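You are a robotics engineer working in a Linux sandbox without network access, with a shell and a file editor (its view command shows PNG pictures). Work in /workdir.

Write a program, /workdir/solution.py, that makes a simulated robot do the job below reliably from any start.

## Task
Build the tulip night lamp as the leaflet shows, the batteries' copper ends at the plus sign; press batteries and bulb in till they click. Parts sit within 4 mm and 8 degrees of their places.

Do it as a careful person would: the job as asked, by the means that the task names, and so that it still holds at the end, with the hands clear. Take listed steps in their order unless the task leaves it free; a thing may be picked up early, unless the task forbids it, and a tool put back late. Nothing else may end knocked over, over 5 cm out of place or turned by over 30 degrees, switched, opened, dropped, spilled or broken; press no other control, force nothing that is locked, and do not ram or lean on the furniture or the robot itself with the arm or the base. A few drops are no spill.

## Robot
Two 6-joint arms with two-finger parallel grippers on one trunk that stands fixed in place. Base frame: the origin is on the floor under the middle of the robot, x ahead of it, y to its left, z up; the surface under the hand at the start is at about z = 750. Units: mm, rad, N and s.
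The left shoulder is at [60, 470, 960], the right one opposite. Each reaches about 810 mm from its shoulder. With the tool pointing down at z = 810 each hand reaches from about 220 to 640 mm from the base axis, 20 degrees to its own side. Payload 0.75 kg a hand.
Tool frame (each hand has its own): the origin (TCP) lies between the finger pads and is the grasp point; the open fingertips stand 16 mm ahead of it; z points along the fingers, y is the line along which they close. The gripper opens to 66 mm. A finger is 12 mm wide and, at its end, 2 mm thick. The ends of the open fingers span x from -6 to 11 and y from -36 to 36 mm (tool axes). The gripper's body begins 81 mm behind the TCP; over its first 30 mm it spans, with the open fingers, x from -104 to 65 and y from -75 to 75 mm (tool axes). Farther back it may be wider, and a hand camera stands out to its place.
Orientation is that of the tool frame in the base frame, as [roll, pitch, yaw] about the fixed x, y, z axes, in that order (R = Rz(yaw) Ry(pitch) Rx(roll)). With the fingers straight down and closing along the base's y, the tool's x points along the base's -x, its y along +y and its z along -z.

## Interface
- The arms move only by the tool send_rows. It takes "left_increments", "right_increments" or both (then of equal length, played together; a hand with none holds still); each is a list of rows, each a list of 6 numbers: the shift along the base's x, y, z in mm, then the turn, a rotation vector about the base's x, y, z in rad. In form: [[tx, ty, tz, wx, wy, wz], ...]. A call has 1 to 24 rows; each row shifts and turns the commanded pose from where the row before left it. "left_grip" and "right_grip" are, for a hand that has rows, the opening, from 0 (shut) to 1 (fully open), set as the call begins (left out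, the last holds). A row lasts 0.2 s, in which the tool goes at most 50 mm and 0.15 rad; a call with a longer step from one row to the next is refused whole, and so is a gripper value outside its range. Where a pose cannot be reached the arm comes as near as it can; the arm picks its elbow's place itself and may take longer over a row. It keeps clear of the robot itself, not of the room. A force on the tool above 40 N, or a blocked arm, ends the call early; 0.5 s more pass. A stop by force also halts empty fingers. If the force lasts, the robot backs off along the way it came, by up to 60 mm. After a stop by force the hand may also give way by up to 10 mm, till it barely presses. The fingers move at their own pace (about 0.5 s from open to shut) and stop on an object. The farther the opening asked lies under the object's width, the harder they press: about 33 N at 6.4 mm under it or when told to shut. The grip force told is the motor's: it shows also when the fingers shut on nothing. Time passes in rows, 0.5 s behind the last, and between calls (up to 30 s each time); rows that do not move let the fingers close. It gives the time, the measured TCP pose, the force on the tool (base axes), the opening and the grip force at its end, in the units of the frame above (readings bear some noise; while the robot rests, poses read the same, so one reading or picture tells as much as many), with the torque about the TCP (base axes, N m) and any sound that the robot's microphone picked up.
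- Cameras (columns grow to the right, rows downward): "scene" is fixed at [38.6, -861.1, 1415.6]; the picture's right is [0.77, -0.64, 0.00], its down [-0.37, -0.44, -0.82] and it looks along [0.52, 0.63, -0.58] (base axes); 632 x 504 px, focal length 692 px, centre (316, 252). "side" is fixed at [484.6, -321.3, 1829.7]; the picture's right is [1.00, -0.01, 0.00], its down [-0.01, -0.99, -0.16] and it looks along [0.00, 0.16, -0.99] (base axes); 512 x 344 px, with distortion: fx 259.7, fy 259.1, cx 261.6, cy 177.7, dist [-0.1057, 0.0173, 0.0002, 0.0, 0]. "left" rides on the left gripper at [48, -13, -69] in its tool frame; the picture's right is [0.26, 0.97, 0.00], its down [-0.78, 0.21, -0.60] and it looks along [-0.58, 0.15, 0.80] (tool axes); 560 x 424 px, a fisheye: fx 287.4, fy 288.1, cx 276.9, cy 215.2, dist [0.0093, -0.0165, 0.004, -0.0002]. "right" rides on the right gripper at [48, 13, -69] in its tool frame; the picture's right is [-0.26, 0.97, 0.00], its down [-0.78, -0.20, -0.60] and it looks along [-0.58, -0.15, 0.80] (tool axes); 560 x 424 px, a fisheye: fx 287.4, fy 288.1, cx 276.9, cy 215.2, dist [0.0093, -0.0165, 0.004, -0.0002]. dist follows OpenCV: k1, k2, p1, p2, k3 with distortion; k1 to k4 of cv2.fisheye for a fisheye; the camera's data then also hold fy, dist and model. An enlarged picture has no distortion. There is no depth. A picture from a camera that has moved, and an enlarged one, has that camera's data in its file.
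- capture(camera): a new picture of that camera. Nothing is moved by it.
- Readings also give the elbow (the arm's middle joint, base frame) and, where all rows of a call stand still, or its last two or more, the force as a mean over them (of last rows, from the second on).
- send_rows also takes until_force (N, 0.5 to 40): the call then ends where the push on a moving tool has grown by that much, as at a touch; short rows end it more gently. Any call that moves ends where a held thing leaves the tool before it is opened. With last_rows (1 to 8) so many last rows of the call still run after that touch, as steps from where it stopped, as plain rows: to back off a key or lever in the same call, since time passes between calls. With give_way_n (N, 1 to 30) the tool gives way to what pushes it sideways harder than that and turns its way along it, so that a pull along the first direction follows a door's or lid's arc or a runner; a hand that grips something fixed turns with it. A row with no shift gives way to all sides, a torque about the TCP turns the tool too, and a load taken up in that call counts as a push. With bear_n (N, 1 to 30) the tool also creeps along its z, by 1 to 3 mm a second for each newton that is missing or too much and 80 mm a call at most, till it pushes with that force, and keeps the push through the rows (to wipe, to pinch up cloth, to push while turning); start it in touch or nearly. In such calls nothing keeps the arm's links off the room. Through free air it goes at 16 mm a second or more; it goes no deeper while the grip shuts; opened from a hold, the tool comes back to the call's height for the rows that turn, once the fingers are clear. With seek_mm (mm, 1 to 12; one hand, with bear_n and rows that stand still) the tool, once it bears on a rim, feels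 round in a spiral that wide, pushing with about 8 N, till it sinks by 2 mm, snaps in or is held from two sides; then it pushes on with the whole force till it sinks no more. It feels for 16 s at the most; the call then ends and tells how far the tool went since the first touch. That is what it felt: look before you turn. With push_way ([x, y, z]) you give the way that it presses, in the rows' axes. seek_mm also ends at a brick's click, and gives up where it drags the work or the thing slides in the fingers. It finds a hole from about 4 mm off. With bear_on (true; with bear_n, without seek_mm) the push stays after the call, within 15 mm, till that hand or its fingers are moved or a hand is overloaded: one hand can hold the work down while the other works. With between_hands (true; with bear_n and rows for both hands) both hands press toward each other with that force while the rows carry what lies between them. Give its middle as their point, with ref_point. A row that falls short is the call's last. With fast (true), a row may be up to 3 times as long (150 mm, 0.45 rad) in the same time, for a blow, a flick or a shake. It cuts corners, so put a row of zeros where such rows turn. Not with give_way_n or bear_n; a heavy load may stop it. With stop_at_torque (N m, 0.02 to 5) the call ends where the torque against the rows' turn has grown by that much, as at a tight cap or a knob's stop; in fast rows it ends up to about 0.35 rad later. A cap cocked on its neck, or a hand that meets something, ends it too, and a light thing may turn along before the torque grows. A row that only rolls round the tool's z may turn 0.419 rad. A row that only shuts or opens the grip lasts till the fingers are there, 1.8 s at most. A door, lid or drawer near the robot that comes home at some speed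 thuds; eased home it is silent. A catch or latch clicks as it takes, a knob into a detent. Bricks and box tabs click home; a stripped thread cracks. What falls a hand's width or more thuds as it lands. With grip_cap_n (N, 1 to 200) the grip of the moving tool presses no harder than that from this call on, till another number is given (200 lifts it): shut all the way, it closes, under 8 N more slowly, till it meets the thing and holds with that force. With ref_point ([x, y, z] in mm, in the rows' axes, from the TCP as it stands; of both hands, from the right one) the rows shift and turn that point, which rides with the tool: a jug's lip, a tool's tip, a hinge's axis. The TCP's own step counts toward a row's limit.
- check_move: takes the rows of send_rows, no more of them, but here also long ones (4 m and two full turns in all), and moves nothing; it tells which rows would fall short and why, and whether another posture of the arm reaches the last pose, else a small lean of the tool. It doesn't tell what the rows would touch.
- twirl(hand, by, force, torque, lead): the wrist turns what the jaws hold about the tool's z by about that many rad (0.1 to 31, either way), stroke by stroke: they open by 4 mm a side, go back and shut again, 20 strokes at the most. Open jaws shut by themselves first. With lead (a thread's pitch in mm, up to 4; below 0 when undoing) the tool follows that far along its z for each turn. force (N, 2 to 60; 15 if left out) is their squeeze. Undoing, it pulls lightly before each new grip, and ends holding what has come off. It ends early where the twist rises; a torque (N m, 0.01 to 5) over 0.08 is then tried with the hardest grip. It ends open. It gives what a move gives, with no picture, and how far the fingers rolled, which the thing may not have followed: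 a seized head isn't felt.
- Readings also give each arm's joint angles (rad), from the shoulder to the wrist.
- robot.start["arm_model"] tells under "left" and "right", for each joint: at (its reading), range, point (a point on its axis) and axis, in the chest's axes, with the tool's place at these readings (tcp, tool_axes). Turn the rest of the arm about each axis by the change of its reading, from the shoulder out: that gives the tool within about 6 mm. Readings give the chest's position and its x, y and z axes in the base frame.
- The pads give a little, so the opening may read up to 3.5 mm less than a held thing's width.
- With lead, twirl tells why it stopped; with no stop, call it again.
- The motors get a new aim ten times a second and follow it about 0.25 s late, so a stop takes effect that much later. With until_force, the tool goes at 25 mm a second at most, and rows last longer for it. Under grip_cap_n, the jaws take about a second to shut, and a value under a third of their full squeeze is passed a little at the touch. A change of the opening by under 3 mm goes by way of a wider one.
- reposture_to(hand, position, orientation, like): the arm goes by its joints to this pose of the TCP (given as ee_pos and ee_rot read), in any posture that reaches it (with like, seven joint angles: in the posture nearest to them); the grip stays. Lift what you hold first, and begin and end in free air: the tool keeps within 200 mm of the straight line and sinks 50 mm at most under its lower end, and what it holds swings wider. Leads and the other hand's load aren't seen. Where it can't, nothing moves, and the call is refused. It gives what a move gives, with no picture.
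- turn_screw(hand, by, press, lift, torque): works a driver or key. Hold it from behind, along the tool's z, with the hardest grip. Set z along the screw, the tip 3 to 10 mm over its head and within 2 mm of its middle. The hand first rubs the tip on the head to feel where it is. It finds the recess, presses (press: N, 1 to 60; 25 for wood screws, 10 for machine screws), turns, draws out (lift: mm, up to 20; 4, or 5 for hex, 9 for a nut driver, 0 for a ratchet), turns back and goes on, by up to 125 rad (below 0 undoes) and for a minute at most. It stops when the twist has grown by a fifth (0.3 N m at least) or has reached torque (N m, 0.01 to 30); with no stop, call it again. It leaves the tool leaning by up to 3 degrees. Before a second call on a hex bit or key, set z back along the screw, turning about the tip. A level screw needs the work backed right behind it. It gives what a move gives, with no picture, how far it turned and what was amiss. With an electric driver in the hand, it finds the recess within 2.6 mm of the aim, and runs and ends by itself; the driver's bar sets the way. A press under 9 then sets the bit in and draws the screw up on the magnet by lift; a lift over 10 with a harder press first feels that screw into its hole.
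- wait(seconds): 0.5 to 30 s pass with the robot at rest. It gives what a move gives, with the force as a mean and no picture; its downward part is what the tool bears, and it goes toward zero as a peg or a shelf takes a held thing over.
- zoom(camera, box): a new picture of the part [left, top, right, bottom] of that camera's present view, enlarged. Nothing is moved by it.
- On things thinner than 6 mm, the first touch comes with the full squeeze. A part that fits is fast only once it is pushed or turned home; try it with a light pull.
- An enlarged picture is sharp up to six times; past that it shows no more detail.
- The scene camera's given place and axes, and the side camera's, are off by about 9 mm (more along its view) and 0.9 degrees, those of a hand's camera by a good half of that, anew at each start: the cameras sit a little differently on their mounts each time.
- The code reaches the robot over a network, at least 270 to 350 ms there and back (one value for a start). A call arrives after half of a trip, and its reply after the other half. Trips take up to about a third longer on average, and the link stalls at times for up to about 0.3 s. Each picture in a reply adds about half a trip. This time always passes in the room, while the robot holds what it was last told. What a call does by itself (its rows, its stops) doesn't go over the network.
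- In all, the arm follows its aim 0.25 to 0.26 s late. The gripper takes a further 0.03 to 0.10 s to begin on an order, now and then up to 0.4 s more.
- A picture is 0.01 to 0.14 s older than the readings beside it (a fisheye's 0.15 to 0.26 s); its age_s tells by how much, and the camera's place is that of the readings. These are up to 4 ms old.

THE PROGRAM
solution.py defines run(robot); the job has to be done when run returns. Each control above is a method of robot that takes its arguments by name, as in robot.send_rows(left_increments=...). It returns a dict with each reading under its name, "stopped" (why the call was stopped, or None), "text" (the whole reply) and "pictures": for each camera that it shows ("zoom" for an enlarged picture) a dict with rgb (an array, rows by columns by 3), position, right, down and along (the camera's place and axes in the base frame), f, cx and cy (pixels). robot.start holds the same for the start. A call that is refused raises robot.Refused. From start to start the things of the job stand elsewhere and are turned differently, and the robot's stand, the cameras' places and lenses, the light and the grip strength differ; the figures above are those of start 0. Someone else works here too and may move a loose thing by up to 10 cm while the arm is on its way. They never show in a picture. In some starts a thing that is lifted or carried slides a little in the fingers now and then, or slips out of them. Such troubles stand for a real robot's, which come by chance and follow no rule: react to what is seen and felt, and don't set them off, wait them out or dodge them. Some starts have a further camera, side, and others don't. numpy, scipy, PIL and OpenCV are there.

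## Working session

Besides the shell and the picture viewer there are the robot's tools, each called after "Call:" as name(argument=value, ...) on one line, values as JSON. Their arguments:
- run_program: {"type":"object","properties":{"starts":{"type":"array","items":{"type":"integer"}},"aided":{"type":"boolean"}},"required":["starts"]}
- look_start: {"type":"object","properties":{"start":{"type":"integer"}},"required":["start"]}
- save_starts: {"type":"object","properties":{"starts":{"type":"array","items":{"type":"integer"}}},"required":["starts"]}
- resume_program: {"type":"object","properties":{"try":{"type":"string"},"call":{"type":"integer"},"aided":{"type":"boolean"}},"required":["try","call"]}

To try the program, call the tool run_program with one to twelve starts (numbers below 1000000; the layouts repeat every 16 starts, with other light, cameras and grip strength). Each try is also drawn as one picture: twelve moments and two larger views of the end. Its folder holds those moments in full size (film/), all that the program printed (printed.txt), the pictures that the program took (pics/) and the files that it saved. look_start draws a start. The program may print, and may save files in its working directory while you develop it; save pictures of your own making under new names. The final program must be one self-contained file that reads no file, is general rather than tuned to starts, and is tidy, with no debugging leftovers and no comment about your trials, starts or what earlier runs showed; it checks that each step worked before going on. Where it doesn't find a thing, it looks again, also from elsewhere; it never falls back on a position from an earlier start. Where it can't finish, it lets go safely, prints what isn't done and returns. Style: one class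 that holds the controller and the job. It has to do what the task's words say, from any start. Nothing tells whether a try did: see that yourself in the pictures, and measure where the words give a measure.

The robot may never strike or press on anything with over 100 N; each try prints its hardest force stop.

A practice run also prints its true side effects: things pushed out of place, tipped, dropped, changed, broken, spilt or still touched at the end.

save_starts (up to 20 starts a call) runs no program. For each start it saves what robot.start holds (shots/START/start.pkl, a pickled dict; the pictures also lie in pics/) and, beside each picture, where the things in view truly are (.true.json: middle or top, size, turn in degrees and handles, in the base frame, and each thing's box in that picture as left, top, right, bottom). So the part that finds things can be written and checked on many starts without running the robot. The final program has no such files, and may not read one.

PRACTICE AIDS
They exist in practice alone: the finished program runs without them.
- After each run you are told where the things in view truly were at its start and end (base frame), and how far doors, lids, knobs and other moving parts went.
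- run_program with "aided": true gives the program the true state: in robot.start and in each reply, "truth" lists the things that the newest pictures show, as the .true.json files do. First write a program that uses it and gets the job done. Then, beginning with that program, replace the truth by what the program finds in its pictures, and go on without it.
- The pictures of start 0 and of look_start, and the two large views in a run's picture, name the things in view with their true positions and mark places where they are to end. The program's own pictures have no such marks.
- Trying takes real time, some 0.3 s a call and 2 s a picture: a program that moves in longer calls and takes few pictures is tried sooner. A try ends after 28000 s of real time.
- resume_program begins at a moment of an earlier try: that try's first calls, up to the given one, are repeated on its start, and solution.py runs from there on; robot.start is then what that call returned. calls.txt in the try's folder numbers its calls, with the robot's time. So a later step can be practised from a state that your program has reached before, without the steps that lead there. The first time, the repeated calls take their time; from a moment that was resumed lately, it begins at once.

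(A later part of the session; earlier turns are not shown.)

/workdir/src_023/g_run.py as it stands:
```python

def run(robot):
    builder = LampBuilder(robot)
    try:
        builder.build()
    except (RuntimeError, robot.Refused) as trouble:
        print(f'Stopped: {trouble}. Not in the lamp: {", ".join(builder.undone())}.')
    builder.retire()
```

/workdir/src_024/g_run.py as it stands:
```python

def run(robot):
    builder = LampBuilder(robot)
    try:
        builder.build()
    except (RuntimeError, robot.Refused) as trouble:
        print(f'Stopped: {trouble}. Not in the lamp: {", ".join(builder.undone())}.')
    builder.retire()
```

```bash
cd /workdir && sed -n 1,420p src/f_job.py
```

```text
# ---------------------------------------------------------------- the job

ERROR_SPREADS = np.array([.012, .012, .012, .05, .05, .05, 4, 4, 4, .01, .01, .01, 5, 5, 1.5])
STOCK = {'tulip': 3, 'deck': 1, 'dome': 1, 'battery': 2, 'bulb': 1, 'ring': 1}
LOOKOUTS = {'left': (260, 70), 'right': (-520, -330, -140)}
LEAFLET_PLACES = [shifted(spin(yaw), (x, y, TABLE))
                  for x, y, yaw in product(range(760, 470, -10), range(-360, 361, 20), (-.2, -.1, 0, .1, .2))]
SURE, FAIR, GONE = .68, .55, .25
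ON_TABLE = [4, 4, 3, .007, .007, .015]
LOOSE = [6, 6, 6, .1, .1, .15]
IN_HAND = [1.3, .8, 4, .04, .1, .04]


def new_thing(kind, T):
    return Record(kind=kind, shape=SHAPES[kind], T=T, seat=T, views=[], failures=[])


def middle_of(thing):
    return apply(thing.T, thing.shape.middle)


def grounded(shape, T):
    """The pose shifted so that the shape's middle is over the origin and its lowest point level with it."""
    return shifted(T, -np.r_[apply(T, shape.middle)[:2], apply(T, shape.hull)[:, 2].min()])


def resting(shape):
    """The pose in which a part rests on a bare, level surface at the origin."""
    rest = shape.rests[-1][0]
    return grounded(shape, np.eye(4) if rest[2, 2] > .9 else rest)


def slipped(stopped):
    return 'left the tool' in str(stopped)


def misplacement(shape, T, seat):
    """How far, in mm and degrees, a part at T is from a seat."""
    off = inv(seat) @ T
    turn = 0 if shape.turns == ROUND else abs(wrap(yaw_of(off), 2 * np.pi / shape.turns))
    return norm(off[:3, 3]), np.degrees(max(angle(off[:3, 2], Z), turn))


class LampBuilder:
    """Moves the arms, keeps track of the things on the table and builds the lamp."""

    def __init__(self, robot):
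        self.robot = robot
        self.arms = [Record(name=hand, shoulder=SHOULDERS[hand], slack=np.zeros(6), error=np.zeros(15), load=None,
                            lag=np.zeros(6), parked=False) for hand in ('right', 'left')]
        self.things = [new_thing('stand', np.eye(4)), new_thing('unseen', np.eye(4))]
        self.lamp, self.sightings, self.discord, self.clicked = [], [], 0, False
        self.floor = 945.
        self.random = np.random.default_rng(0)
        self.read(robot.start)
        for arm, other in zip(self.arms, self.arms[::-1]):
            picture = robot.start['pictures'][arm.name]
            arm.other, arm.lens, arm.size = other, lens_of(picture), picture['rgb'].shape[:2]
            arm.mount, arm.gains = inv(self.tool(arm)) @ camera_of(picture), colour_gains(picture['rgb'])

    # ------------------------------------------------------------ moving

    def read(self, reply):
        self.reply = reply
        self.clicked |= any(sound in str(reply.get('heard')) for sound in ('click', 'snap'))
        for arm in self.arms:
            arm.q, arm.gap = joints_read(arm.name, reply), reply[arm.name + '_finger_gap']
            arm.push, arm.squeeze = reply[arm.name + '_force'][2], reply[arm.name + '_grip_force']

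    def joints(self, arm):
        return arm.q + arm.error[:6]

    def tool(self, arm):
        return forward(arm.shoulder, self.joints(arm))

    def mount(self, arm):
        return arm.mount @ twist(arm.error[6:12])

    def send(self, arm, rows, gap=None, **options):
        """Plays rows on one arm, and sets its opening; gives the reason if they were stopped.

        The robot may report a lightly pinched part as gone while the fingers still feel it; they are believed.
        """
        if gap is not None:
            options[arm.name + '_grip'] = float(np.clip(gap / OPEN, 0, 1))
        arm.parked, start = False, self.tool(arm)
        for first in range(0, len(rows), 24):
            options[arm.name + '_increments'] = np.round(rows[first:first + 24], 5).tolist()
            self.read(self.robot.send_rows(**options))
            self.trace('send', arm, rows)
            stopped, options = self.reply['stopped'], {}
            if arm.load and (arm.gap < 3 or arm.squeeze < .5 or slipped(stopped) and not HANDLING[arm.load.kind].shut):
                self.lose(arm)
            if stopped:
                arm.slack, arm.lag = np.zeros((2, 6))
                return stopped
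        arm.lag = arm.lag + np.sum(rows, 0) - step_between(start, self.tool(arm))
        return None

    def follow(self, arm, path, gap=None):
        """Runs through joint angles; each joint's aim leads by its dead band, so that it does not stick."""
        q, rows = self.joints(arm), []
        aim = forward(arm.shoulder, q + arm.slack)
        for goal in path:
            moves = abs(goal - q) > 1.5e-3
            arm.slack = np.where(moves, np.sign(goal - q) * dead_band(arm.shoulder, goal), arm.slack)
            q, before = np.where(moves, goal, q), aim
            aim = forward(arm.shoulder, q + arm.slack)
            row = step_between(before, aim)
            count = int(max(norm(row[:3]) / 48, norm(row[3:]) / .145)) + 1
            rows += [row / count] * count
        stopped = self.send(arm, rows + [np.zeros(6)], gap)
        if slipped(stopped) and arm.load and path:
            return self.follow(arm, path[norm(path - self.joints(arm), axis=1).argmin() + 1:])
        return stopped

    def line(self, arm, poses, step=10.):
        """Joint angles that take the tool along straight lines through the poses."""
        path = []
        for start, goal in zip(poses, poses[1:]):
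            count = int(norm(step_between(start, goal) * [1, 1, 1, 200, 200, 200]) / step) + 1
            path += [inverse(arm.shoulder, between(start, goal, k / count)) for k in range(1, count + 1)]
        return path

    def rise(self, arm, height):
        start = self.tool(arm)
        return self.follow(arm, self.line(arm, [start, shifted(start, Z * height)]))

    def nudge(self, arm, shift):
        """Shifts the tool without turning it, which the arm does most finely."""
        count = int(norm(shift) / 6) + 1
        stopped = self.send(arm, [np.r_[shift / count, 0, 0, 0]] * count + [np.zeros(6)])
        return None if slipped(stopped) and arm.load else stopped

    def glide(self, arm, goal, point, within):
        """Comes down on a slant until a point that rides with the tool is over the place where the goal puts it.

        A joint that turns back sticks at first, so a goal that has been passed is flown at anew.
        """
        rates, way = slant(arm.shoulder, goal)
        for attempt in range(12):
            now, allowed = self.tool(arm), within * (1 + attempt / 8)
            shift = apply(goal, point) - apply(now, point)
            ahead = (inverse(arm.shoulder, shifted(now, shift - 1.5 * Z)) - self.joints(arm))[:3] / rates
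            skewed = norm(step_between(now, goal)[3:]) > .026 + .003 * attempt
            if np.hypot(*shift[:2]) < allowed and -5 < shift[2] < 3 and not skewed:
                return True
            if skewed or ahead.min() < -2 * within:
                poses = [now, shifted(goal, -np.clip(ahead.max(), 20, 30) * way), shifted(goal, -8 * way)]
                stopped = self.follow(arm, self.line(arm, poses, 7))
            else:
                short = np.clip(.35 * ahead.min(), 0, 4) if norm(shift) > 5 else 0
                stopped = self.nudge(arm, shift - way * short)
            if stopped or arm.push > 9:
                break
        return False

    def sink(self, arm, goal, point, step):
        """Goes straight down to the goal in steps; gives the height above it at which something held it up."""
        arm.lag, self.clicked = np.zeros(6), False
        left = whole = apply(goal, point) - apply(self.tool(arm), point)
        for _ in range(int(abs(whole[2]) / step) + 5):
            drop = -left[2] / np.ceil(max(-left[2], .1) / step)
            behind = .2 * min(0, whole[2] - left[2] + 30) - arm.lag[2]
            if drop < .7 or behind > (4 if arm.push > 5 else 13) or self.clicked:
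                break
            stopped = self.nudge(arm, np.r_[np.clip(left[:2], -.25 * drop, .25 * drop), -drop])
            left = apply(goal, point) - apply(self.tool(arm), point)
            if stopped:
                break
        return -left[2]

    def relax(self, arm):
        """Takes back the push that has built up since the tool began to sink."""
        if arm.lag[2] < -1.5:
            self.send(arm, [-arm.lag / 3] * 3)

    def balls(self, arm, gap=None):
        """Balls that fill the gripper, at its opening or the given one, and its load."""
        balls = gripper(arm.name, round(gap or arm.gap))
        if arm.load is None:
            return balls
        skin = apply(arm.held, arm.load.shape.skin)
        return np.vstack([balls, np.c_[skin, np.ones(len(skin))]])

    def besides(self, *things):
        """Everything that stands on the table but these."""
        skip = things + tuple(arm.load for arm in self.arms)
        return [thing for thing in self.things if all(thing is not other for other in skip)]

    def clearance(self, arm, tools, gap=None):
        """For each tool pose, the least gap between the arm with its load and everything else."""
        own = arm_balls(arm.shoulder, tools, self.balls(arm, gap))
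        theirs = arm_balls(arm.other.shoulder, self.tool(arm.other)[None], self.balls(arm.other))[0]
        large, theirs = own[:, own[0, :, 3] > 8, None], theirs[theirs[:, 3] > 8]
        apart = norm(large[..., :3] - theirs[:, :3], axis=3) - large[..., 3] - theirs[:, 3]
        return np.minimum(room(own, self.besides(), self.floor).min(1), apart.min((1, 2)) - 25)

    def raised(self, arm, T, level):
        """The tool's pose lifted to a level, and drawn in as far as that takes."""
        inward = unit((arm.shoulder - T[:3, 3]) * (1, 1, 0))
        poses = np.array([shifted(T, Z * max(0, level - T[2, 3]) + inward * back) for back in range(0, 200, 10)])
        return poses[np.argmax(strain(arm.shoulder, poses) < np.inf)]

    def travel(self, arm, goal, then=(), gap=None):
        """Goes to a pose through free air, by the lowest way that keeps clear, and then along a path."""
        ends, routes = np.array([self.tool(arm), goal]), []
        at_ends = self.clearance(arm, ends, gap)
        for level in range(790, 1200, 25):
            vias = np.array([ends[0], self.raised(arm, ends[0], level), self.raised(arm, goal, level), goal])
            vias = np.clip(inverse(arm.shoulder, vias), LOWEST - .1, HIGHEST + .1)
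            path = sweep(arm.shoulder, vias, 28 if arm.load else 40) + [vias[-1]]
            tools = np.array([forward(arm.shoulder, q) for q in path])
            away = norm(tools[:, None, :3, 3] - ends[:, :3, 3], axis=2)
            wanted = np.minimum(25, (at_ends - 2 + .15 * away).min(1))
            routes.append((min(0, (self.clearance(arm, tools, gap) - wanted).min()), -level, path))
            if routes[-1][0] == 0:
                break
        return self.follow(arm, max(routes)[2] + list(then), gap)

    def fly_in(self, arm, goal, height, gap=None):
        """Travels to a height over the goal and starts down the slant toward it."""
        way = slant(arm.shoulder, goal)[1]
        poses = [shifted(goal, -24 * way + Z * max(0, height - 24)), shifted(goal, -24 * way), shifted(goal, -13 * way)]
        return self.travel(arm, poses[0], self.line(arm, poses, 14), gap)

    def park(self, arm):
        if not arm.parked:
            self.travel(arm, pose(DOWN, (290, arm.shoulder[1] * .92, 1075)))
            arm.parked = True

    # ------------------------------------------------------------ looking

    def look(self, arm, points=None, margin=0.):
        """A view from a hand's camera: the whole of it, or enlarged on some points and a margin around them."""
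        view = Record(arm=arm, q=arm.q, lens=arm.lens, T=self.tool(arm) @ self.mount(arm), tints={},
                      mask=finger_mask(arm.lens, self.mount(arm), arm.gap, arm.size))
        if points is None:
            picture = self.robot.capture(camera=arm.name)['pictures'][arm.name]
        else:
            size = np.array(arm.size[::-1])
            pixels = np.clip(pixels_of(view, points), 0, size)
            spare = arm.lens.f[0] * margin / norm(points.mean(0) - view.T[:3, 3])
            half = np.clip(np.ptp(pixels, axis=0).max() / 2 + spare, 46, 180)
            centre = np.clip((pixels.min(0) + pixels.max(0)) / 2, half, size - half)
            corners = [int(c) for c in np.r_[centre - half, centre + half]]
            picture = self.robot.zoom(camera=arm.name, box=corners)['pictures']['zoom']
            view.lens = lens_of(picture)
            grid = np.stack(np.meshgrid(*(np.arange(n) for n in picture['rgb'].shape[1::-1])), -1)
            view.mask = sample(view.mask, project(arm.lens, rays_of(view, grid) @ view.T[:3, :3]))
        view.tone = cv2.GaussianBlur(picture['rgb'] * arm.gains, (0, 0), .6)
        self.trace('look', view)
        return view

    def look_at(self, arm, things, margin):
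        return self.look(arm, np.vstack([apply(thing.T, thing.shape.hull) for thing in things]), margin)

    def hiding(self, thing=None):
        """The shapes that may hide a thing."""
        for arm in self.arms:
            if arm.load:
                arm.load.T = self.tool(arm) @ arm.held
        return [(other.shape, other.T) for other in self.things
                if other is not thing and other.kind not in ('stand', 'unseen')]

    def vantages(self, arm, point, near, far, aside=0.):
        """Free postures from which the camera sees the point past the fingers, each with its strain and its ray."""
        mount, found = self.mount(arm), []
        heading = np.arctan2(*(point - arm.shoulder)[1::-1])
        ranges = [(-2.6, 2.6), (-.5, 1.), (-.4, .4), (-aside, aside), (-.4 - aside / 4, -.35), (near, far)]
        for yaw, tilt, lean, across, down, reach in self.random.uniform(*np.transpose(ranges), (700, 6)):
            R = rot(Z * (heading + yaw)) @ rot([lean, -tilt, 0]) @ DOWN
            ray = R @ mount[:3, :3] @ unit(np.array([across, down, 1]))
            if ray[2] < -.5:
                found.append(Record(T=pose(R, point - reach * ray - R @ mount[:3, 3]), ray=ray, reach=reach))
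        tools = np.array([v.T for v in found])
        for v, q, cost in zip(found, inverse(arm.shoulder, tools), strain(arm.shoulder, tools)):
            v.q, v.cost = q, cost
        return [v for v, gap in zip(found, self.clearance(arm, tools, OPEN)) if gap > 20 and v.cost < 4]

    def survey(self, arms):
        """Yields whole views of the table from above; each further round strays more from the usual lookouts."""
        for stray, arm in product((0, .5, 1), arms):
            self.park(arm.other)
            lookouts = sorted(LOOKOUTS[arm.name], key=lambda y: abs(y - self.tool(arm)[1, 3]))
            for y, tilt in product(lookouts, (0, .3)):
                x, across, yaw = self.random.uniform(-1, 1, 3) * stray * (40, 80, .8)
                R = rot(Z * (.2 * np.arctan2(y - arm.shoulder[1], 240) + yaw)) @ rot(-Y * tilt) @ DOWN
                self.travel(arm, pose(R, (310 + 100 * tilt + x, y + across, 1075)), gap=4)
                yield self.look(arm)

    def detect(self, view, kind, thing=None):
        """Looks closely at the likeliest unexplained patches of a kind's colour; gives the first that is one."""
        shape, others = SHAPES[kind], self.hiding(thing)
        colour, radius, patch = shape.sign
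        for rest, headings in shape.rests:
            offset = apply(rest, patch)
            places = [place for place in patches(view, colour, radius, TABLE + offset[2])
                      if unexplained(view, place, colour, others)]
            for place in places[:3]:
                starts = [pose(p=place) @ turn @ shifted(rest, -offset) for turn in spins(headings)]
                close = self.look(view.arm, np.vstack([apply(T, shape.hull) for T in starts]), 12)
                result = recognise(close, shape, starts, 12 + radius / 4, others, [8, 8, 8, .07, .07, .15])
                self.trace('fit', 'detect', new_thing(kind, starts[0]), result)
                buried = kind in STOCK and apply(result.T, shape.hull)[:, 2].min() < TABLE - 14
                if result.share > SURE and not buried:
                    return result
        return None

    # ------------------------------------------------------------ calibration

    def camera(self, arm, q, error):
        return forward(SHOULDERS[arm.name] + error[12:], q + error[:6]) @ arm.mount @ twist(error[6:12])

    def mismatch(self, sighting, error, T):
        return sighting.weight @ untwist(inv(self.camera(sighting.arm, sighting.q, error) @ sighting.seen) @ T)

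    def adjust(self):
        """Solves for both arms' joint offsets, camera mounts and shoulders, and for the landmarks' places."""
        marks = list({id(s.mark): s.mark for s in self.sightings}.values())

        def unpack(x):
            errors = {arm.name: error for arm, error in zip(self.arms, x[:30].reshape(2, 15) * ERROR_SPREADS)}
            return errors, {id(mark): shifted(spin(yaw), (a, b, TABLE))
                            for mark, (a, b, yaw) in zip(marks, x[30:].reshape(-1, 3))}

        def residuals(x):
            errors, places = unpack(x)
            return np.concatenate([x[:30]] + [self.mismatch(s, errors[s.arm.name], places[id(s.mark)])
                                              for s in self.sightings])

        start = [arm.error / ERROR_SPREADS for arm in self.arms] + [np.r_[m.T[:2, 3], yaw_of(m.T)] for m in marks]
        solved = least_squares(residuals, np.concatenate(start), method='lm', ftol=1e-4)
        errors, places = unpack(solved.x)
        for arm in self.arms:
            arm.error = errors[arm.name]
            arm.shoulder = SHOULDERS[arm.name] + arm.error[12:]
        for mark in marks:
            mark.T = places[id(mark)]
        self.discord = 2 * solved.cost

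    def note_sighting(self, thing, result):
        """Adds a sighting; if it contradicts the arm's earlier ones of that landmark, it replaces them."""
        view, noise = result.view, result.doubt + np.diag([.4] * 3 + [.003] * 3) ** 2
        sighting = Record(arm=view.arm, q=view.q, kind=thing.kind, mark=thing.mark, seen=inv(view.T) @ result.T,
                          weight=np.linalg.cholesky(inv(noise)).T)
        before = self.discord
        self.sightings.append(sighting)
        self.adjust()
        self.trace('sighting', self.discord - before)
        if self.discord > before + 25:
            self.sightings = [s for s in self.sightings if s.arm is not view.arm or s.kind != thing.kind] + [sighting]
            sighting.mark = thing.mark = Record(T=result.T)
            self.adjust()
        thing.T = thing.mark.T

    def sensitivity(self, arm, q, T):
        """How a sighting of a landmark at T changes with each of the arm's errors and with the landmark's place."""
        sighting = Record(arm=arm, q=q, seen=inv(self.camera(arm, q, arm.error)) @ T, weight=np.diag([2.] * 3 + [200.] * 3))
        return np.array([self.mismatch(sighting, arm.error + d * ERROR_SPREADS * 1e-3, T) * 1e3 for d in np.eye(15)[:12]]
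                        + [sighting.weight[i] * size for i, size in ((0, 100), (1, 100), (5, 1))]).T

    def landmark(self, arm, kind):
        """Finds a large thing before the arm is calibrated."""
        for view in self.survey([arm]):
            result = self.detect(view, kind)
            if result:
                thing = new_thing(kind, result.T)
                thing.mark = Record(T=result.T)
                self.note_sighting(thing, result)
                return thing
        raise RuntimeError(f'the {kind} was not found')

    def calibrate(self, arm, thing, count):
        """Looks at a landmark from the postures that tell most about the arm's errors."""
        for _ in range(count + 7):
            rates = [self.sensitivity(arm, s.q, s.mark.T) for s in self.sightings if s.arm is arm]
            doubt = inv(np.eye(15) + sum(J.T @ J for J in rates))
            options = [v for v in self.vantages(arm, thing.T[:3, 3], 230, 450, .5)
                       if thing.T[0, 3] + v.ray[0] * 90 / v.ray[2] > 270]
            for v in options:
                J = self.sensitivity(arm, v.q - arm.error[:6], thing.T)
                v.spread = J @ doubt @ J.T
                v.worth = np.linalg.slogdet(np.eye(6) + v.spread)[1] - .6 * abs(v.q - self.joints(arm)).max()
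            if not options:
                return
            best = max(options, key=lambda v: v.worth)
            fresh = not any(s.arm is arm and s.mark is thing.mark for s in self.sightings)
            error = np.clip(np.sqrt(np.trace(best.spread[:3, :3])), 25 if fresh else 8, 45)
            self.travel(arm, best.T)
            view, spreads = self.look_at(arm, [thing], error), [error] * 3 + [error / 200] * 3
            result = recognise(view, thing.shape, [thing.T], error, [], spreads)
            self.trace('fit', 'cal', thing, result)
            if result.share < SURE:
                result = self.detect(self.look(arm), thing.kind)
            if result:
                self.note_sighting(thing, result)
            if sum(s.arm is arm and s.mark is thing.mark for s in self.sightings) >= count:
                return

    # ------------------------------------------------------------ finding things

    def take_stock(self):
        """Calibrates both arms and finds everything on the table."""
        right, left = self.arms
        self.foot = self.landmark(right, 'foot')
        self.calibrate(right, self.foot, 6)
        self.board = self.landmark(left, 'board')
        self.calibrate(left, self.board, 4)
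        self.calibrate(left, self.foot, 2)
        self.board.T = self.board.mark.T
        leaflet, scores = new_thing('leaflet', LEAFLET_PLACES[0]), 0
        self.lamp = [self.foot]
        self.things += [self.foot, self.board, leaflet] + [new_thing('tulip', self.board.T @ pose(p=p)) for p in RACK]
        for view in self.survey([left, right]):
            scores += likeness(coarser(view, leaflet.T[:3, 3], 4), leaflet.shape, LEAFLET_PLACES, 10)
            leaflet.T = LEAFLET_PLACES[np.argmax(scores)]
            for kind in STOCK:
                while kind in self.missing() and (result := self.detect(view, kind)):
```

```bash
cd /workdir && sed -n 420,868p src/f_job.py; cat src/g_run.py
```

```text
                while kind in self.missing() and (result := self.detect(view, kind)):
                    self.things.append(new_thing(kind, result.T))
            if not self.missing():
                break
        else:
            raise RuntimeError('not found: ' + ', '.join(self.missing()))
        self.things = [thing for thing in self.things if thing.kind != 'unseen']
        self.floor = TABLE + 12
        self.find(self.foot)

    def of_kind(self, kind):
        return [thing for thing in self.things if thing.kind == kind]

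    def missing(self):
        return [kind for kind, count in STOCK.items() if len(self.of_kind(kind)) < count]

    def put(self, thing, T):
        """Notes a thing's pose, with the least turn that its symmetry allows; the parts of the lamp keep together."""
        T = max(T @ np.array(spins(thing.shape.turns)), key=lambda P: (P * thing.T)[:3, :3].sum())
        change = T @ inv(thing.T)
        for part in self.lamp if self.built(thing) else [thing]:
            part.T = change @ part.T

    def built(self, thing):
        return any(thing is part for part in self.lamp)

    def track(self, view, thing, error):
        """Refines the pose of a thing that is about where it was; tells whether it is, or None if in doubt."""
        spreads = ON_TABLE if self.built(thing) else LOOSE
        result = fit([view] + thing.views, thing.shape, thing.T, error, spreads, self.hiding(thing))
        self.trace('fit', 'track', thing, result)
        if result.share > FAIR:
            self.put(thing, result.T)
            return True
        return False if result.share < GONE and result.count > 25 else None

    def face(self, thing):
        """Brings a free camera close over a thing, with a clear line of sight from a new side."""
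        point, options = middle_of(thing), []
        near, steep = 110 + thing.shape.radius, {'foot': .97, 'tulip': .7}.get(thing.kind, .85)
        for far, arm in product((90, 260), [arm for arm in self.arms if arm.load is None]):
            for v in self.vantages(arm, point, near, near + far) if far == 90 or not options else []:
                line = point - v.ray * np.linspace(thing.shape.radius, v.reach, 16)[:, None]
                hidden = room(np.c_[line, np.linspace(.6 * thing.shape.radius, 5, 16)], self.besides(thing), 0).min() < 0
                stale = sum(5 * max(0, .9 - angle(v.ray, point - view.T[:3, 3])) + (view.arm is not arm)
                            for view in thing.views)
                effort = .3 * v.cost + .4 * abs(v.q - self.joints(arm)).max() + arm.parked + (arm.name == 'left')
                options.append((effort + 6 * abs(v.ray[2] + steep) + 4 * hidden + stale + v.reach / 100, arm, v))
        if not options:
            raise RuntimeError(f'the {thing.kind} is out of sight')
        _, arm, best = min(options, key=lambda option: option[0])
        self.park(arm.other)
        self.travel(arm, best.T, gap=OPEN)
        return arm

    def find(self, thing):
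        """Makes sure where a thing is, a slim one from two sides, and searches the table if it is not there."""
        for attempt in range(6):
            thing.views = []
            view = self.look_at(self.face(thing), [thing], 20)
            result = recognise(view, thing.shape, [thing.T], 12, self.hiding(thing), LOOSE)
            self.trace('fit', 'find', thing, result)
            if result.share > SURE - .04 * attempt:
                self.put(thing, result.T)
                if np.ptp(thing.shape.hull[:, 0]) > 50:
                    return
                thing.views = [view]
                view = self.look_at(self.face(thing), [thing], 14)
                if self.track(view, thing, 8):
                    return thing.views.append(view)
            result = self.detect(self.look(view.arm), thing.kind, thing)
            if attempt and not result:
                free = [arm for arm in self.arms if arm.load is None]
                result = next(filter(None, (self.detect(view, thing.kind, thing) for view in self.survey(free))), None)
            if result:
                self.put(thing, result.T)
        raise RuntimeError(f'the {thing.kind} was lost')

    def find_lamp(self, busy):
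        """Has the other arm find the foot anew, and then the dome or else the deck, whose holes tell the heading."""
        self.park(busy)
        self.find(self.foot)
        for part in [part for part in self.lamp if part.kind in ('deck', 'dome')][-1:]:
            self.find(part)
        self.park(busy.other)

    # ------------------------------------------------------------ planning a move

    def ease(self, thing, T, height, skew=0.):
        """For each arm and hold: its cost with the part at T and height mm above, the tool's pose and the opening.

        With a skew, the fingers come down askew around a lying part and turn it as they close.
        """
        ways, things = HANDLING[thing.kind].holds, self.besides(thing)
        if thing.shape.turns == ROUND:
            T = pose(frame(T[:3, 2], Z + .01 * X), T[:3, 3])
        poses = T @ pose(rot(X * skew), ways[0].point) @ pose(p=-ways[0].point) @ np.array(spins(thing.shape.turns))
        tools = (poses @ np.array([hold.T for hold in ways])[:, None]).reshape(-1, 4, 4)
        gaps = [min(OPEN, hold.gap + 32 * abs(np.tan(skew))) for hold in ways]
        found = []
        for arm in self.arms:
            costs = strain(arm.shoulder, tools) + strain(arm.shoulder, shifted(tools, Z * height)) + 8 * abs(skew)
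            costs[(tools[:, 2, 2] > .05) | (abs(tools[:, 2, 1]) > .45)] = np.inf
            usable = np.flatnonzero(costs < np.inf)
            if len(usable):
                own = np.array([gripper(arm.name, round(gap)) for gap in gaps])[usable // len(poses)]
                balls = arm_balls(arm.shoulder, tools[usable], own)
                sizes = balls[..., 3]
                costs[usable] += 3 * np.maximum(0, .2 * sizes - room(balls, things, enough=10)).max(1)
                costs[usable] += 4 * np.max([np.maximum(0, 1 - room(balls + (0, 0, lift, 0), things) / (3 + .6 * sizes))
                                             for lift in (4, 35)], (0, 2)) ** 2
            for hold, gap, row, options in zip(ways, gaps, costs.reshape(len(ways), -1), tools.reshape(len(ways), -1, 4, 4)):
                cost = row.min() + sum(plan.arm is arm and plan.hold is hold for plan in thing.failures)
                found.append(Record(arm=arm, hold=hold, gap=gap, cost=cost, tool=options[row.argmin()]))
        return found

    def free_spots(self, thing):
        """Yields a few spots, of the table or the board, where a part has room and both arms reach it."""
        edge = min(apply(large.T, large.shape.hull)[:, 0].min() for large in (self.foot, self.board))
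        extent = norm(apply(resting(thing.shape), thing.shape.hull)[:, :2], axis=1).max()
        size = max(34, extent + 6)
        spots = np.array(list(product(np.arange(edge + size - 9, 560, 15), range(-300, 301, 15), [TABLE])))
        spots[:, 2] += 8 * (abs(apply(inv(self.board.T), spots)[:, :2]) < np.array([110, 75]) - extent).all(1)
        around = spots[:, None] + np.array([turn[:3, 0] * size * k / 3 for turn in spins(12) for k in (1, 2, 3)]) + 3 * Z
        free = room(np.dstack([around, np.zeros(around.shape[:2])]), self.besides(thing), 0, 3).min(1) > 2
        tall = room(np.c_[spots + 95 * Z, np.zeros(len(spots))], self.besides(thing), 0, 110)
        far = np.max([norm(spots[:, :2] - shoulder[:2], axis=1) for shoulder in SHOULDERS.values()], 0)
        merit = .7 * tall - np.maximum(far, 560) - 1000 * ~free
        for _ in range(4):
            spot = spots[merit.argmax()]
            yield spot
            merit[norm(spots - spot, axis=1) < 60] = -np.inf
            if not free[merit.argmax()]:
                return

    def stopovers(self, thing):
        """Poses in which a part could rest on the free spots."""
        return [shifted(turn @ resting(thing.shape), spot) for spot in self.free_spots(thing) for turn in spins(6)]

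    def choose(self, thing, goal, taking=None):
        """How to move a part next: straight to its goal, or first to a stopover if that is much easier.

        Ways of taking it that are given are good for the move to a stopover only.
        """
        style = HANDLING[thing.kind]

        def plan(taking, placing, final, extra=0.):
            a, b = min(zip(taking, placing), key=lambda pair: pair[0].cost + pair[1].cost + pair[0].hold.cost)
            return Record(arm=a.arm, hold=a.hold, gap=a.gap, cost=a.cost + b.cost + a.hold.cost + extra, final=final,
                          grasp=inv(thing.T) @ a.tool, goal=b.tool @ inv(a.hold.T))

        here, placing = self.ease(thing, thing.T, style.reach_in + 25), self.ease(thing, goal, style.hover)
        best, taking = plan(here, placing, True), taking or here
        if best.cost < 6:
            return best
        if min(way.cost for way in taking) > 5 and thing.shape.turns == ROUND and abs(thing.T[2, 2]) < .5:
            askew = [self.ease(thing, thing.T, style.reach_in + 25, skew) for skew in (-1, -.7, -.35, .35, .7, 1)]
            taking = [min(ways, key=lambda way: way.cost) for ways in zip(taking, *askew)]
        least = min(way.cost for way in taking) + min(way.cost + way.hold.cost for way in placing) + 3
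        for via in self.stopovers(thing):
            if best.cost < least + 2:
                break
            there = self.ease(thing, via, style.hover)
            best = min(best, plan(taking, there, False, plan(there, placing, True).cost + 3), key=lambda p: p.cost)
        return best

    # ------------------------------------------------------------ handling a part

    def grip(self, arm, style, gap):
        """Brings the fingers to an opening, and orders it anew if a stop by force has halted them."""
        stopped = self.send(arm, np.zeros((6, 6)), gap, grip_cap_n=style.squeeze)
        if stopped:
            self.send(arm, np.zeros((8, 6)), None if slipped(stopped) else gap)

    def take_hold(self, thing, plan):
        """Closes the fingers on a part; gives the things on which it stands, or None if it was not gripped."""
        arm, hold, style = plan.arm, plan.hold, HANDLING[thing.kind]
        before, pads = thing.T, apply(inv(hold.T), hold.point)
        self.park(arm.other)
        stopped = self.fly_in(arm, shifted(thing.T @ plan.grasp, Z * style.reach_in), 30, plan.gap)
        view = self.look_at(arm, [thing], 10)
        seen = not stopped and self.track(view, thing, 4)
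        if not stopped and (seen is False or max(misplacement(thing.shape, thing.T, before)) > 10):
            return None
        bases = [other for other in self.besides(thing)
                 if room(np.r_[thing.T[:3, 3], 0], [other], 0) < 0 and self.track(view, other, 5)]
        goal = thing.T @ plan.grasp
        if seen and self.glide(arm, shifted(goal, Z * style.reach_in), pads, 1.) and self.sink(arm, goal, pads, 10) < 3:
            thing.views = []
            self.grip(arm, style, hold.width * style.shut)
            if -3 < hold.width - arm.gap < style.give and arm.squeeze > .5:
                held = inv(self.tool(arm)) @ goal @ inv(hold.T)
                arm.load, arm.held = thing, shifted(held, -Y * apply(held, hold.point)[1])
                return bases
            self.send(arm, np.zeros((4, 6)), plan.gap)
        thing.failures.append(plan)
        self.rise(arm, 40)
        return None

    def pick(self, thing, plan):
        """Takes hold of a part and lifts it; tells whether it is in the hand."""
        arm, bases = plan.arm, self.take_hold(thing, plan)
        if bases is None:
            return False
        self.lift(arm, bases)
        self.aim(arm, plan.hold)
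        if arm.load is None:
            thing.failures.append(plan)
            self.send(arm, np.zeros((4, 6)), plan.gap)
            self.rise(arm, 40)
        return arm.load is not None

    def square_up(self, thing, plan):
        """Turns a part that is on its seat but askew, with the wrist alone."""
        if self.take_hold(thing, plan) is not None:
            axis = self.tool(plan.arm)[:3, 2]
            turn = wrap(yaw_of(plan.goal) - yaw_of(thing.T), 2 * np.pi / thing.shape.turns) / axis[2]
            self.send(plan.arm, [np.r_[0, 0, 0, axis * turn / 6]] * 6 + [np.zeros(6)])
            self.let_go(plan.arm, thing, plan.hold.gap)
            thing.failures.append(plan)

    def lift(self, arm, bases):
        """Lifts the part in the hand, and puts it back if one of the bases on which it stood comes along.

        A standing tulip is first set upright, or it would jam in its hole.
        """
        start, T = self.tool(arm), self.tool(arm) @ arm.held
        upright = swung(start, apply(T, Z * 10), np.cross(T[:3, 2], Z) * (arm.load.kind == 'tulip' and T[2, 2] > .9))
        self.follow(arm, self.line(arm, [start, upright, shifted(upright, Z * 45)]))
        if arm.load and bases:
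            self.hiding()
            view = self.look_at(arm, [arm.load], 10)
            if any(self.track(view, base, 5) is False for base in bases):
                self.follow(arm, self.line(arm, [self.tool(arm), upright]))
                self.lose(arm)

    def lose(self, arm):
        """Notes that the part has left the hand; it is taken to be on its seat or on the table, whichever is below."""
        if arm.load is None:
            return
        thing, arm.load = arm.load, None
        thing.T = self.tool(arm) @ arm.held
        if norm((thing.T - thing.seat)[:2, 3]) < 10:
            thing.T = thing.seat
        else:
            thing.T = shifted(grounded(thing.shape, thing.T), np.r_[middle_of(thing)[:2], TABLE])
        self.trace('lost', thing.kind, thing.T[:3, 3])

    def measure(self, arm, hold, view):
        """Measures the part in the hand; tells whether it was recognised.

        If its outline fits badly, it is sought as if it had slid or swung between the fingers.
        """
        thing, shape = arm.load, arm.load.shape
        others = self.hiding(thing)
        if HANDLING[thing.kind].soft:
            shape = squashed(shape, arm.held[1, :3], np.clip(arm.gap / hold.width, .4, 1))
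        pinch, across = apply(thing.T, hold.point), self.tool(arm)[:3, 1]
        pivot = pose(frame(arm.held[2, :3] - thing.T[2, :3], arm.held[0, :3]), hold.point)
        results = [fit([view], shape, thing.T, 4, IN_HAND, others, pivot)]
        if results[0].share < .85:
            starts = [shifted(swung(thing.T, pinch, across * a), Z * z) for a in (-.06, .06) for z in (-6, 0, 6)]
            results += [fit([view], shape, T, 5, IN_HAND, others, pivot) for T in starts]
        if max(result.share for result in results) < SURE:
            starts = search(view, shape, [swung(thing.T, pinch, across * a) for a in np.arange(-8, 9) * .08], 9, 3)
            results += [fit([view], shape, T, 4, LOOSE, others, pivot) for T in starts]
        result = max(results, key=lambda r: r.share + r.even + .14 * (r is results[0]))
        self.trace('fit', 'held' if result is results[0] else 'slid', thing, result)
        if result.share > .5:
            thing.T = onto_stem_end(view, result.T, pinch, others) if thing.kind == 'tulip' else result.T
            arm.held = inv(self.tool(arm)) @ thing.T
            self.trace('tip', thing.T[:3, 3] - result.T[:3, 3])
        return result.share > .5

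    def aim(self, arm, hold, anchor=None, error=2.5):
        """Looks at the part in the hand and at the anchor below it; tells whether both are where they should be.

        An anchor that is hard to see is trusted, and one that is gone is sought with the free hand.
        """
        if arm.load is None:
            return False
        self.hiding()
        view = self.look_at(arm, [arm.load] + [anchor] * bool(anchor), 8)
        if anchor and self.track(view, anchor, error) is False:
            self.rise(arm, HANDLING[arm.load.kind].hover)
            self.find_lamp(arm)
            return False
        return self.measure(arm, hold, view)

    def press(self, arm, point, most):
        """Presses down at a point that rides with the tool, harder and harder until it clicks."""
        J = jacobian(arm.shoulder, self.joints(arm), apply(self.tool(arm), point))
        row = jacobian(arm.shoulder, self.joints(arm)) @ (J.T @ np.r_[-2.5 * Z, 0, 0, 0] / STIFFNESS)
        for _ in range(0, most, 5):
            if self.clicked or self.send(arm, [row, row, np.zeros(6)]):
                break

    def place(self, thing, plan, anchor):
        """Carries the part in the hand to its goal and lets go; tells whether it got there, else lays it down.

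        The goal is a seat on the anchor or, with no anchor, a spot on the table.
        """
        arm, hold, style = plan.arm, plan.hold, HANDLING[thing.kind]
        seat = inv(anchor.T) @ plan.goal if anchor else plan.goal

        def goal(height):
            return shifted((anchor.T @ seat if anchor else seat) @ inv(arm.held), Z * height)

        def lead():
            return apply(arm.held, np.zeros(3) if anchor else thing.shape.middle)

        def over_spot():
            stopped = self.fly_in(arm, goal(style.entry), 30)
            self.aim(arm, hold)
            return not stopped and arm.load and self.glide(arm, goal(style.entry), lead(), 3)

        def over_seat():
            top = style.mouth or style.entry
            if self.fly_in(arm, goal(top), style.hover - top) or not self.aim(arm, hold, anchor, 5):
                return False
            if style.mouth and not (self.glide(arm, goal(top), lead(), 3)
                                    and self.sink(arm, goal(style.entry + 20), lead(), 16) < 3
                                    and self.aim(arm, hold, anchor, 4)):
                return False
            return (self.glide(arm, goal(style.entry + 7), lead(), 3) and self.aim(arm, hold, anchor)
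                    and self.glide(arm, goal(style.entry), lead(), style.within))

        for attempt in range(4):
            if over_seat() if anchor else over_spot():
                left = self.sink(arm, goal(style.stop), lead(), 6) + style.stop
                self.trace('sunk', left)
                if anchor and left < style.entry - 5:
                    self.press(arm, lead(), style.push)
                self.relax(arm)
                known = self.clicked or self.aim(arm, hold, anchor) or arm.load and not anchor
                shift, turn = misplacement(thing.shape, self.tool(arm) @ arm.held, goal(0) @ arm.held)
                self.trace('seated', known, shift, turn, self.clicked)
                allowed = 6 if not anchor else 1.5 if style.push else max(4, 4 + style.stop)
                if self.clicked or known and turn < 10 and shift < allowed:
                    self.let_go(arm, thing, hold.gap)
                    return True
            self.rise(arm, max(0, goal(style.hover)[2, 3] - self.tool(arm)[2, 3]))
            if arm.load is None:
                return False
            if anchor and attempt == 1:
                self.find_lamp(arm)
        thing.failures.append(plan)
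        self.set_down(arm)
        return False

    def let_go(self, arm, thing, gap):
        arm.load, thing.T = None, self.tool(arm) @ arm.held
        self.send(arm, np.zeros((4, 6)), gap)
        self.rise(arm, HANDLING[thing.kind].reach_in + 25)

    def set_down(self, arm):
        """Lays the part in the hand on a free spot, the way it rests there if the hold allows that, and lets go."""
        thing, now = arm.load, grounded(arm.load.shape, self.tool(arm) @ arm.held)
        at_rest = [via @ turn for via in self.stopovers(thing) for turn in spins(thing.shape.turns)]
        as_is = [shifted(turn @ now, spot) for spot in self.free_spots(thing) for turn in spins(6)]
        tools = np.array(at_rest + as_is) @ inv(arm.held)
        gaps = room(arm_balls(arm.shoulder, tools, gripper(arm.name, round(arm.gap) + 10)), self.besides()).min(1)
        costs = strain(arm.shoulder, tools) - np.minimum(gaps, 2) + 9 * (abs(tools[:, 2, 1]) > .45)
        costs[len(at_rest):] += 6
        goal, lead = tools[costs.argmin()], apply(arm.held, thing.shape.middle)
        self.fly_in(arm, shifted(goal, 12 * Z), 40)
        self.sink(arm, shifted(goal, -12 * Z), lead, 5)
        self.relax(arm)
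        self.let_go(arm, thing, min(OPEN, arm.gap + 24))

    def install(self, thing, anchor, seat):
        """Brings a part to its seat, given in the anchor's frame, and checks that it sits there."""
        for _ in range(8):
            thing.seat = anchor.T @ seat
            self.find(thing)
            if self.sits(thing, anchor.T @ seat):
                thing.views = []
                return self.lamp.append(thing)
            plan = self.choose(thing, anchor.T @ seat)
            self.trace('plan', thing, plan)
            if plan.cost == np.inf:
                raise RuntimeError(f'the {thing.kind} is out of reach')
            shift, turn = misplacement(thing.shape, thing.T, plan.goal)
            if thing.shape.turns != ROUND and shift < 3 and turn < 25:
                self.square_up(thing, plan)
            elif self.pick(thing, plan) and self.place(thing, plan, anchor if plan.final else None) and plan.final:
                thing.T = anchor.T @ seat
                view = self.look_at(plan.arm, [thing, anchor], 8)
                seen = self.track(view, anchor, 3) is not False and self.track(view, thing, 4)
                self.trace('checked', seen, *misplacement(thing.shape, thing.T, anchor.T @ seat))
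                if self.clicked or seen and self.sits(thing, anchor.T @ seat):
                    thing.T = anchor.T @ seat if self.clicked else thing.T
                    return self.lamp.append(thing)
        raise RuntimeError(f'the {thing.kind} is not in its place')

    def sits(self, thing, seat):
        shift, turn = misplacement(thing.shape, thing.T, seat)
        return shift < (2 if HANDLING[thing.kind].push else 4) and turn < (7 if thing.shape.turns == ROUND else 5.5)

    def make_room(self, thing, goal, coming):
        """Moves a part elsewhere if it could hardly be taken once a thing that is yet to come stands there."""
        for _ in range(3):
            taking = self.ease(thing, thing.T, HANDLING[thing.kind].reach_in + 25)
            self.things.append(coming)
            later = self.ease(thing, thing.T, HANDLING[thing.kind].reach_in + 25)
            cramped = min(way.cost for way in later) > min(way.cost for way in taking) + 3
            plan = cramped and self.choose(thing, goal, taking)
            self.things.pop()
            if not plan or plan.final:
                return
            if thing.views and self.pick(thing, plan) and self.place(thing, plan, None):
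                return
            self.find(thing)

    # ------------------------------------------------------------ the leaflet's steps

    def loose(self, kind):
        """The part of a kind that is farthest from the foot and not yet in the lamp."""
        parts = [thing for thing in self.of_kind(kind) if not self.built(thing)]
        return max(parts, key=lambda thing: norm(middle_of(thing) - middle_of(self.foot)))

    def build(self):
        self.take_stock()
        for y in (-21, 21):
            self.install(self.loose('battery'), self.foot, pose(frame(X, Z), (0, y, 19.2)))
        deck, dome, ring = (self.loose(kind) for kind in ('deck', 'dome', 'ring'))
        self.install(deck, self.foot, pose(p=Z * 30))
        self.foot.kind, self.foot.shape = 'lamp', SHAPES['lamp']
        self.install(self.loose('bulb'), deck, pose(p=Z * 10))
        for hole in sorted(DECK_HOLES, key=lambda hole: -norm(apply(deck.T, hole) - SHOULDERS['right'])):
            self.install(self.loose('tulip'), deck, pose(p=hole + Z * 6))
        coming = new_thing('dome', self.foot.T @ pose(p=Z * 34.7))
        self.make_room(ring, coming.T @ pose(p=Z * 143), coming)
        self.install(dome, self.foot, pose(p=Z * 34.7))
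        dome.T = pose(frame(dome.T[:3, 2], self.foot.T[:3, 0]), dome.T[:3, 3])
        self.install(ring, dome, pose(p=Z * 143))

    def retire(self):
        """Sets down whatever is still held, and takes the hands away."""
        for arm in self.arms:
            if arm.load:
                self.set_down(arm)
            self.park(arm)

    def undone(self):
        return [kind for kind, count in STOCK.items() if sum(part.kind == kind for part in self.lamp) < count]

    def trace(self, *what):
        pass

def run(robot):
    builder = LampBuilder(robot)
    try:
        builder.build()
    except Exception as trouble:
        print(f'Stopped: {trouble}. Not in the lamp: {", ".join(builder.undone())}.')
    builder.retire()
```

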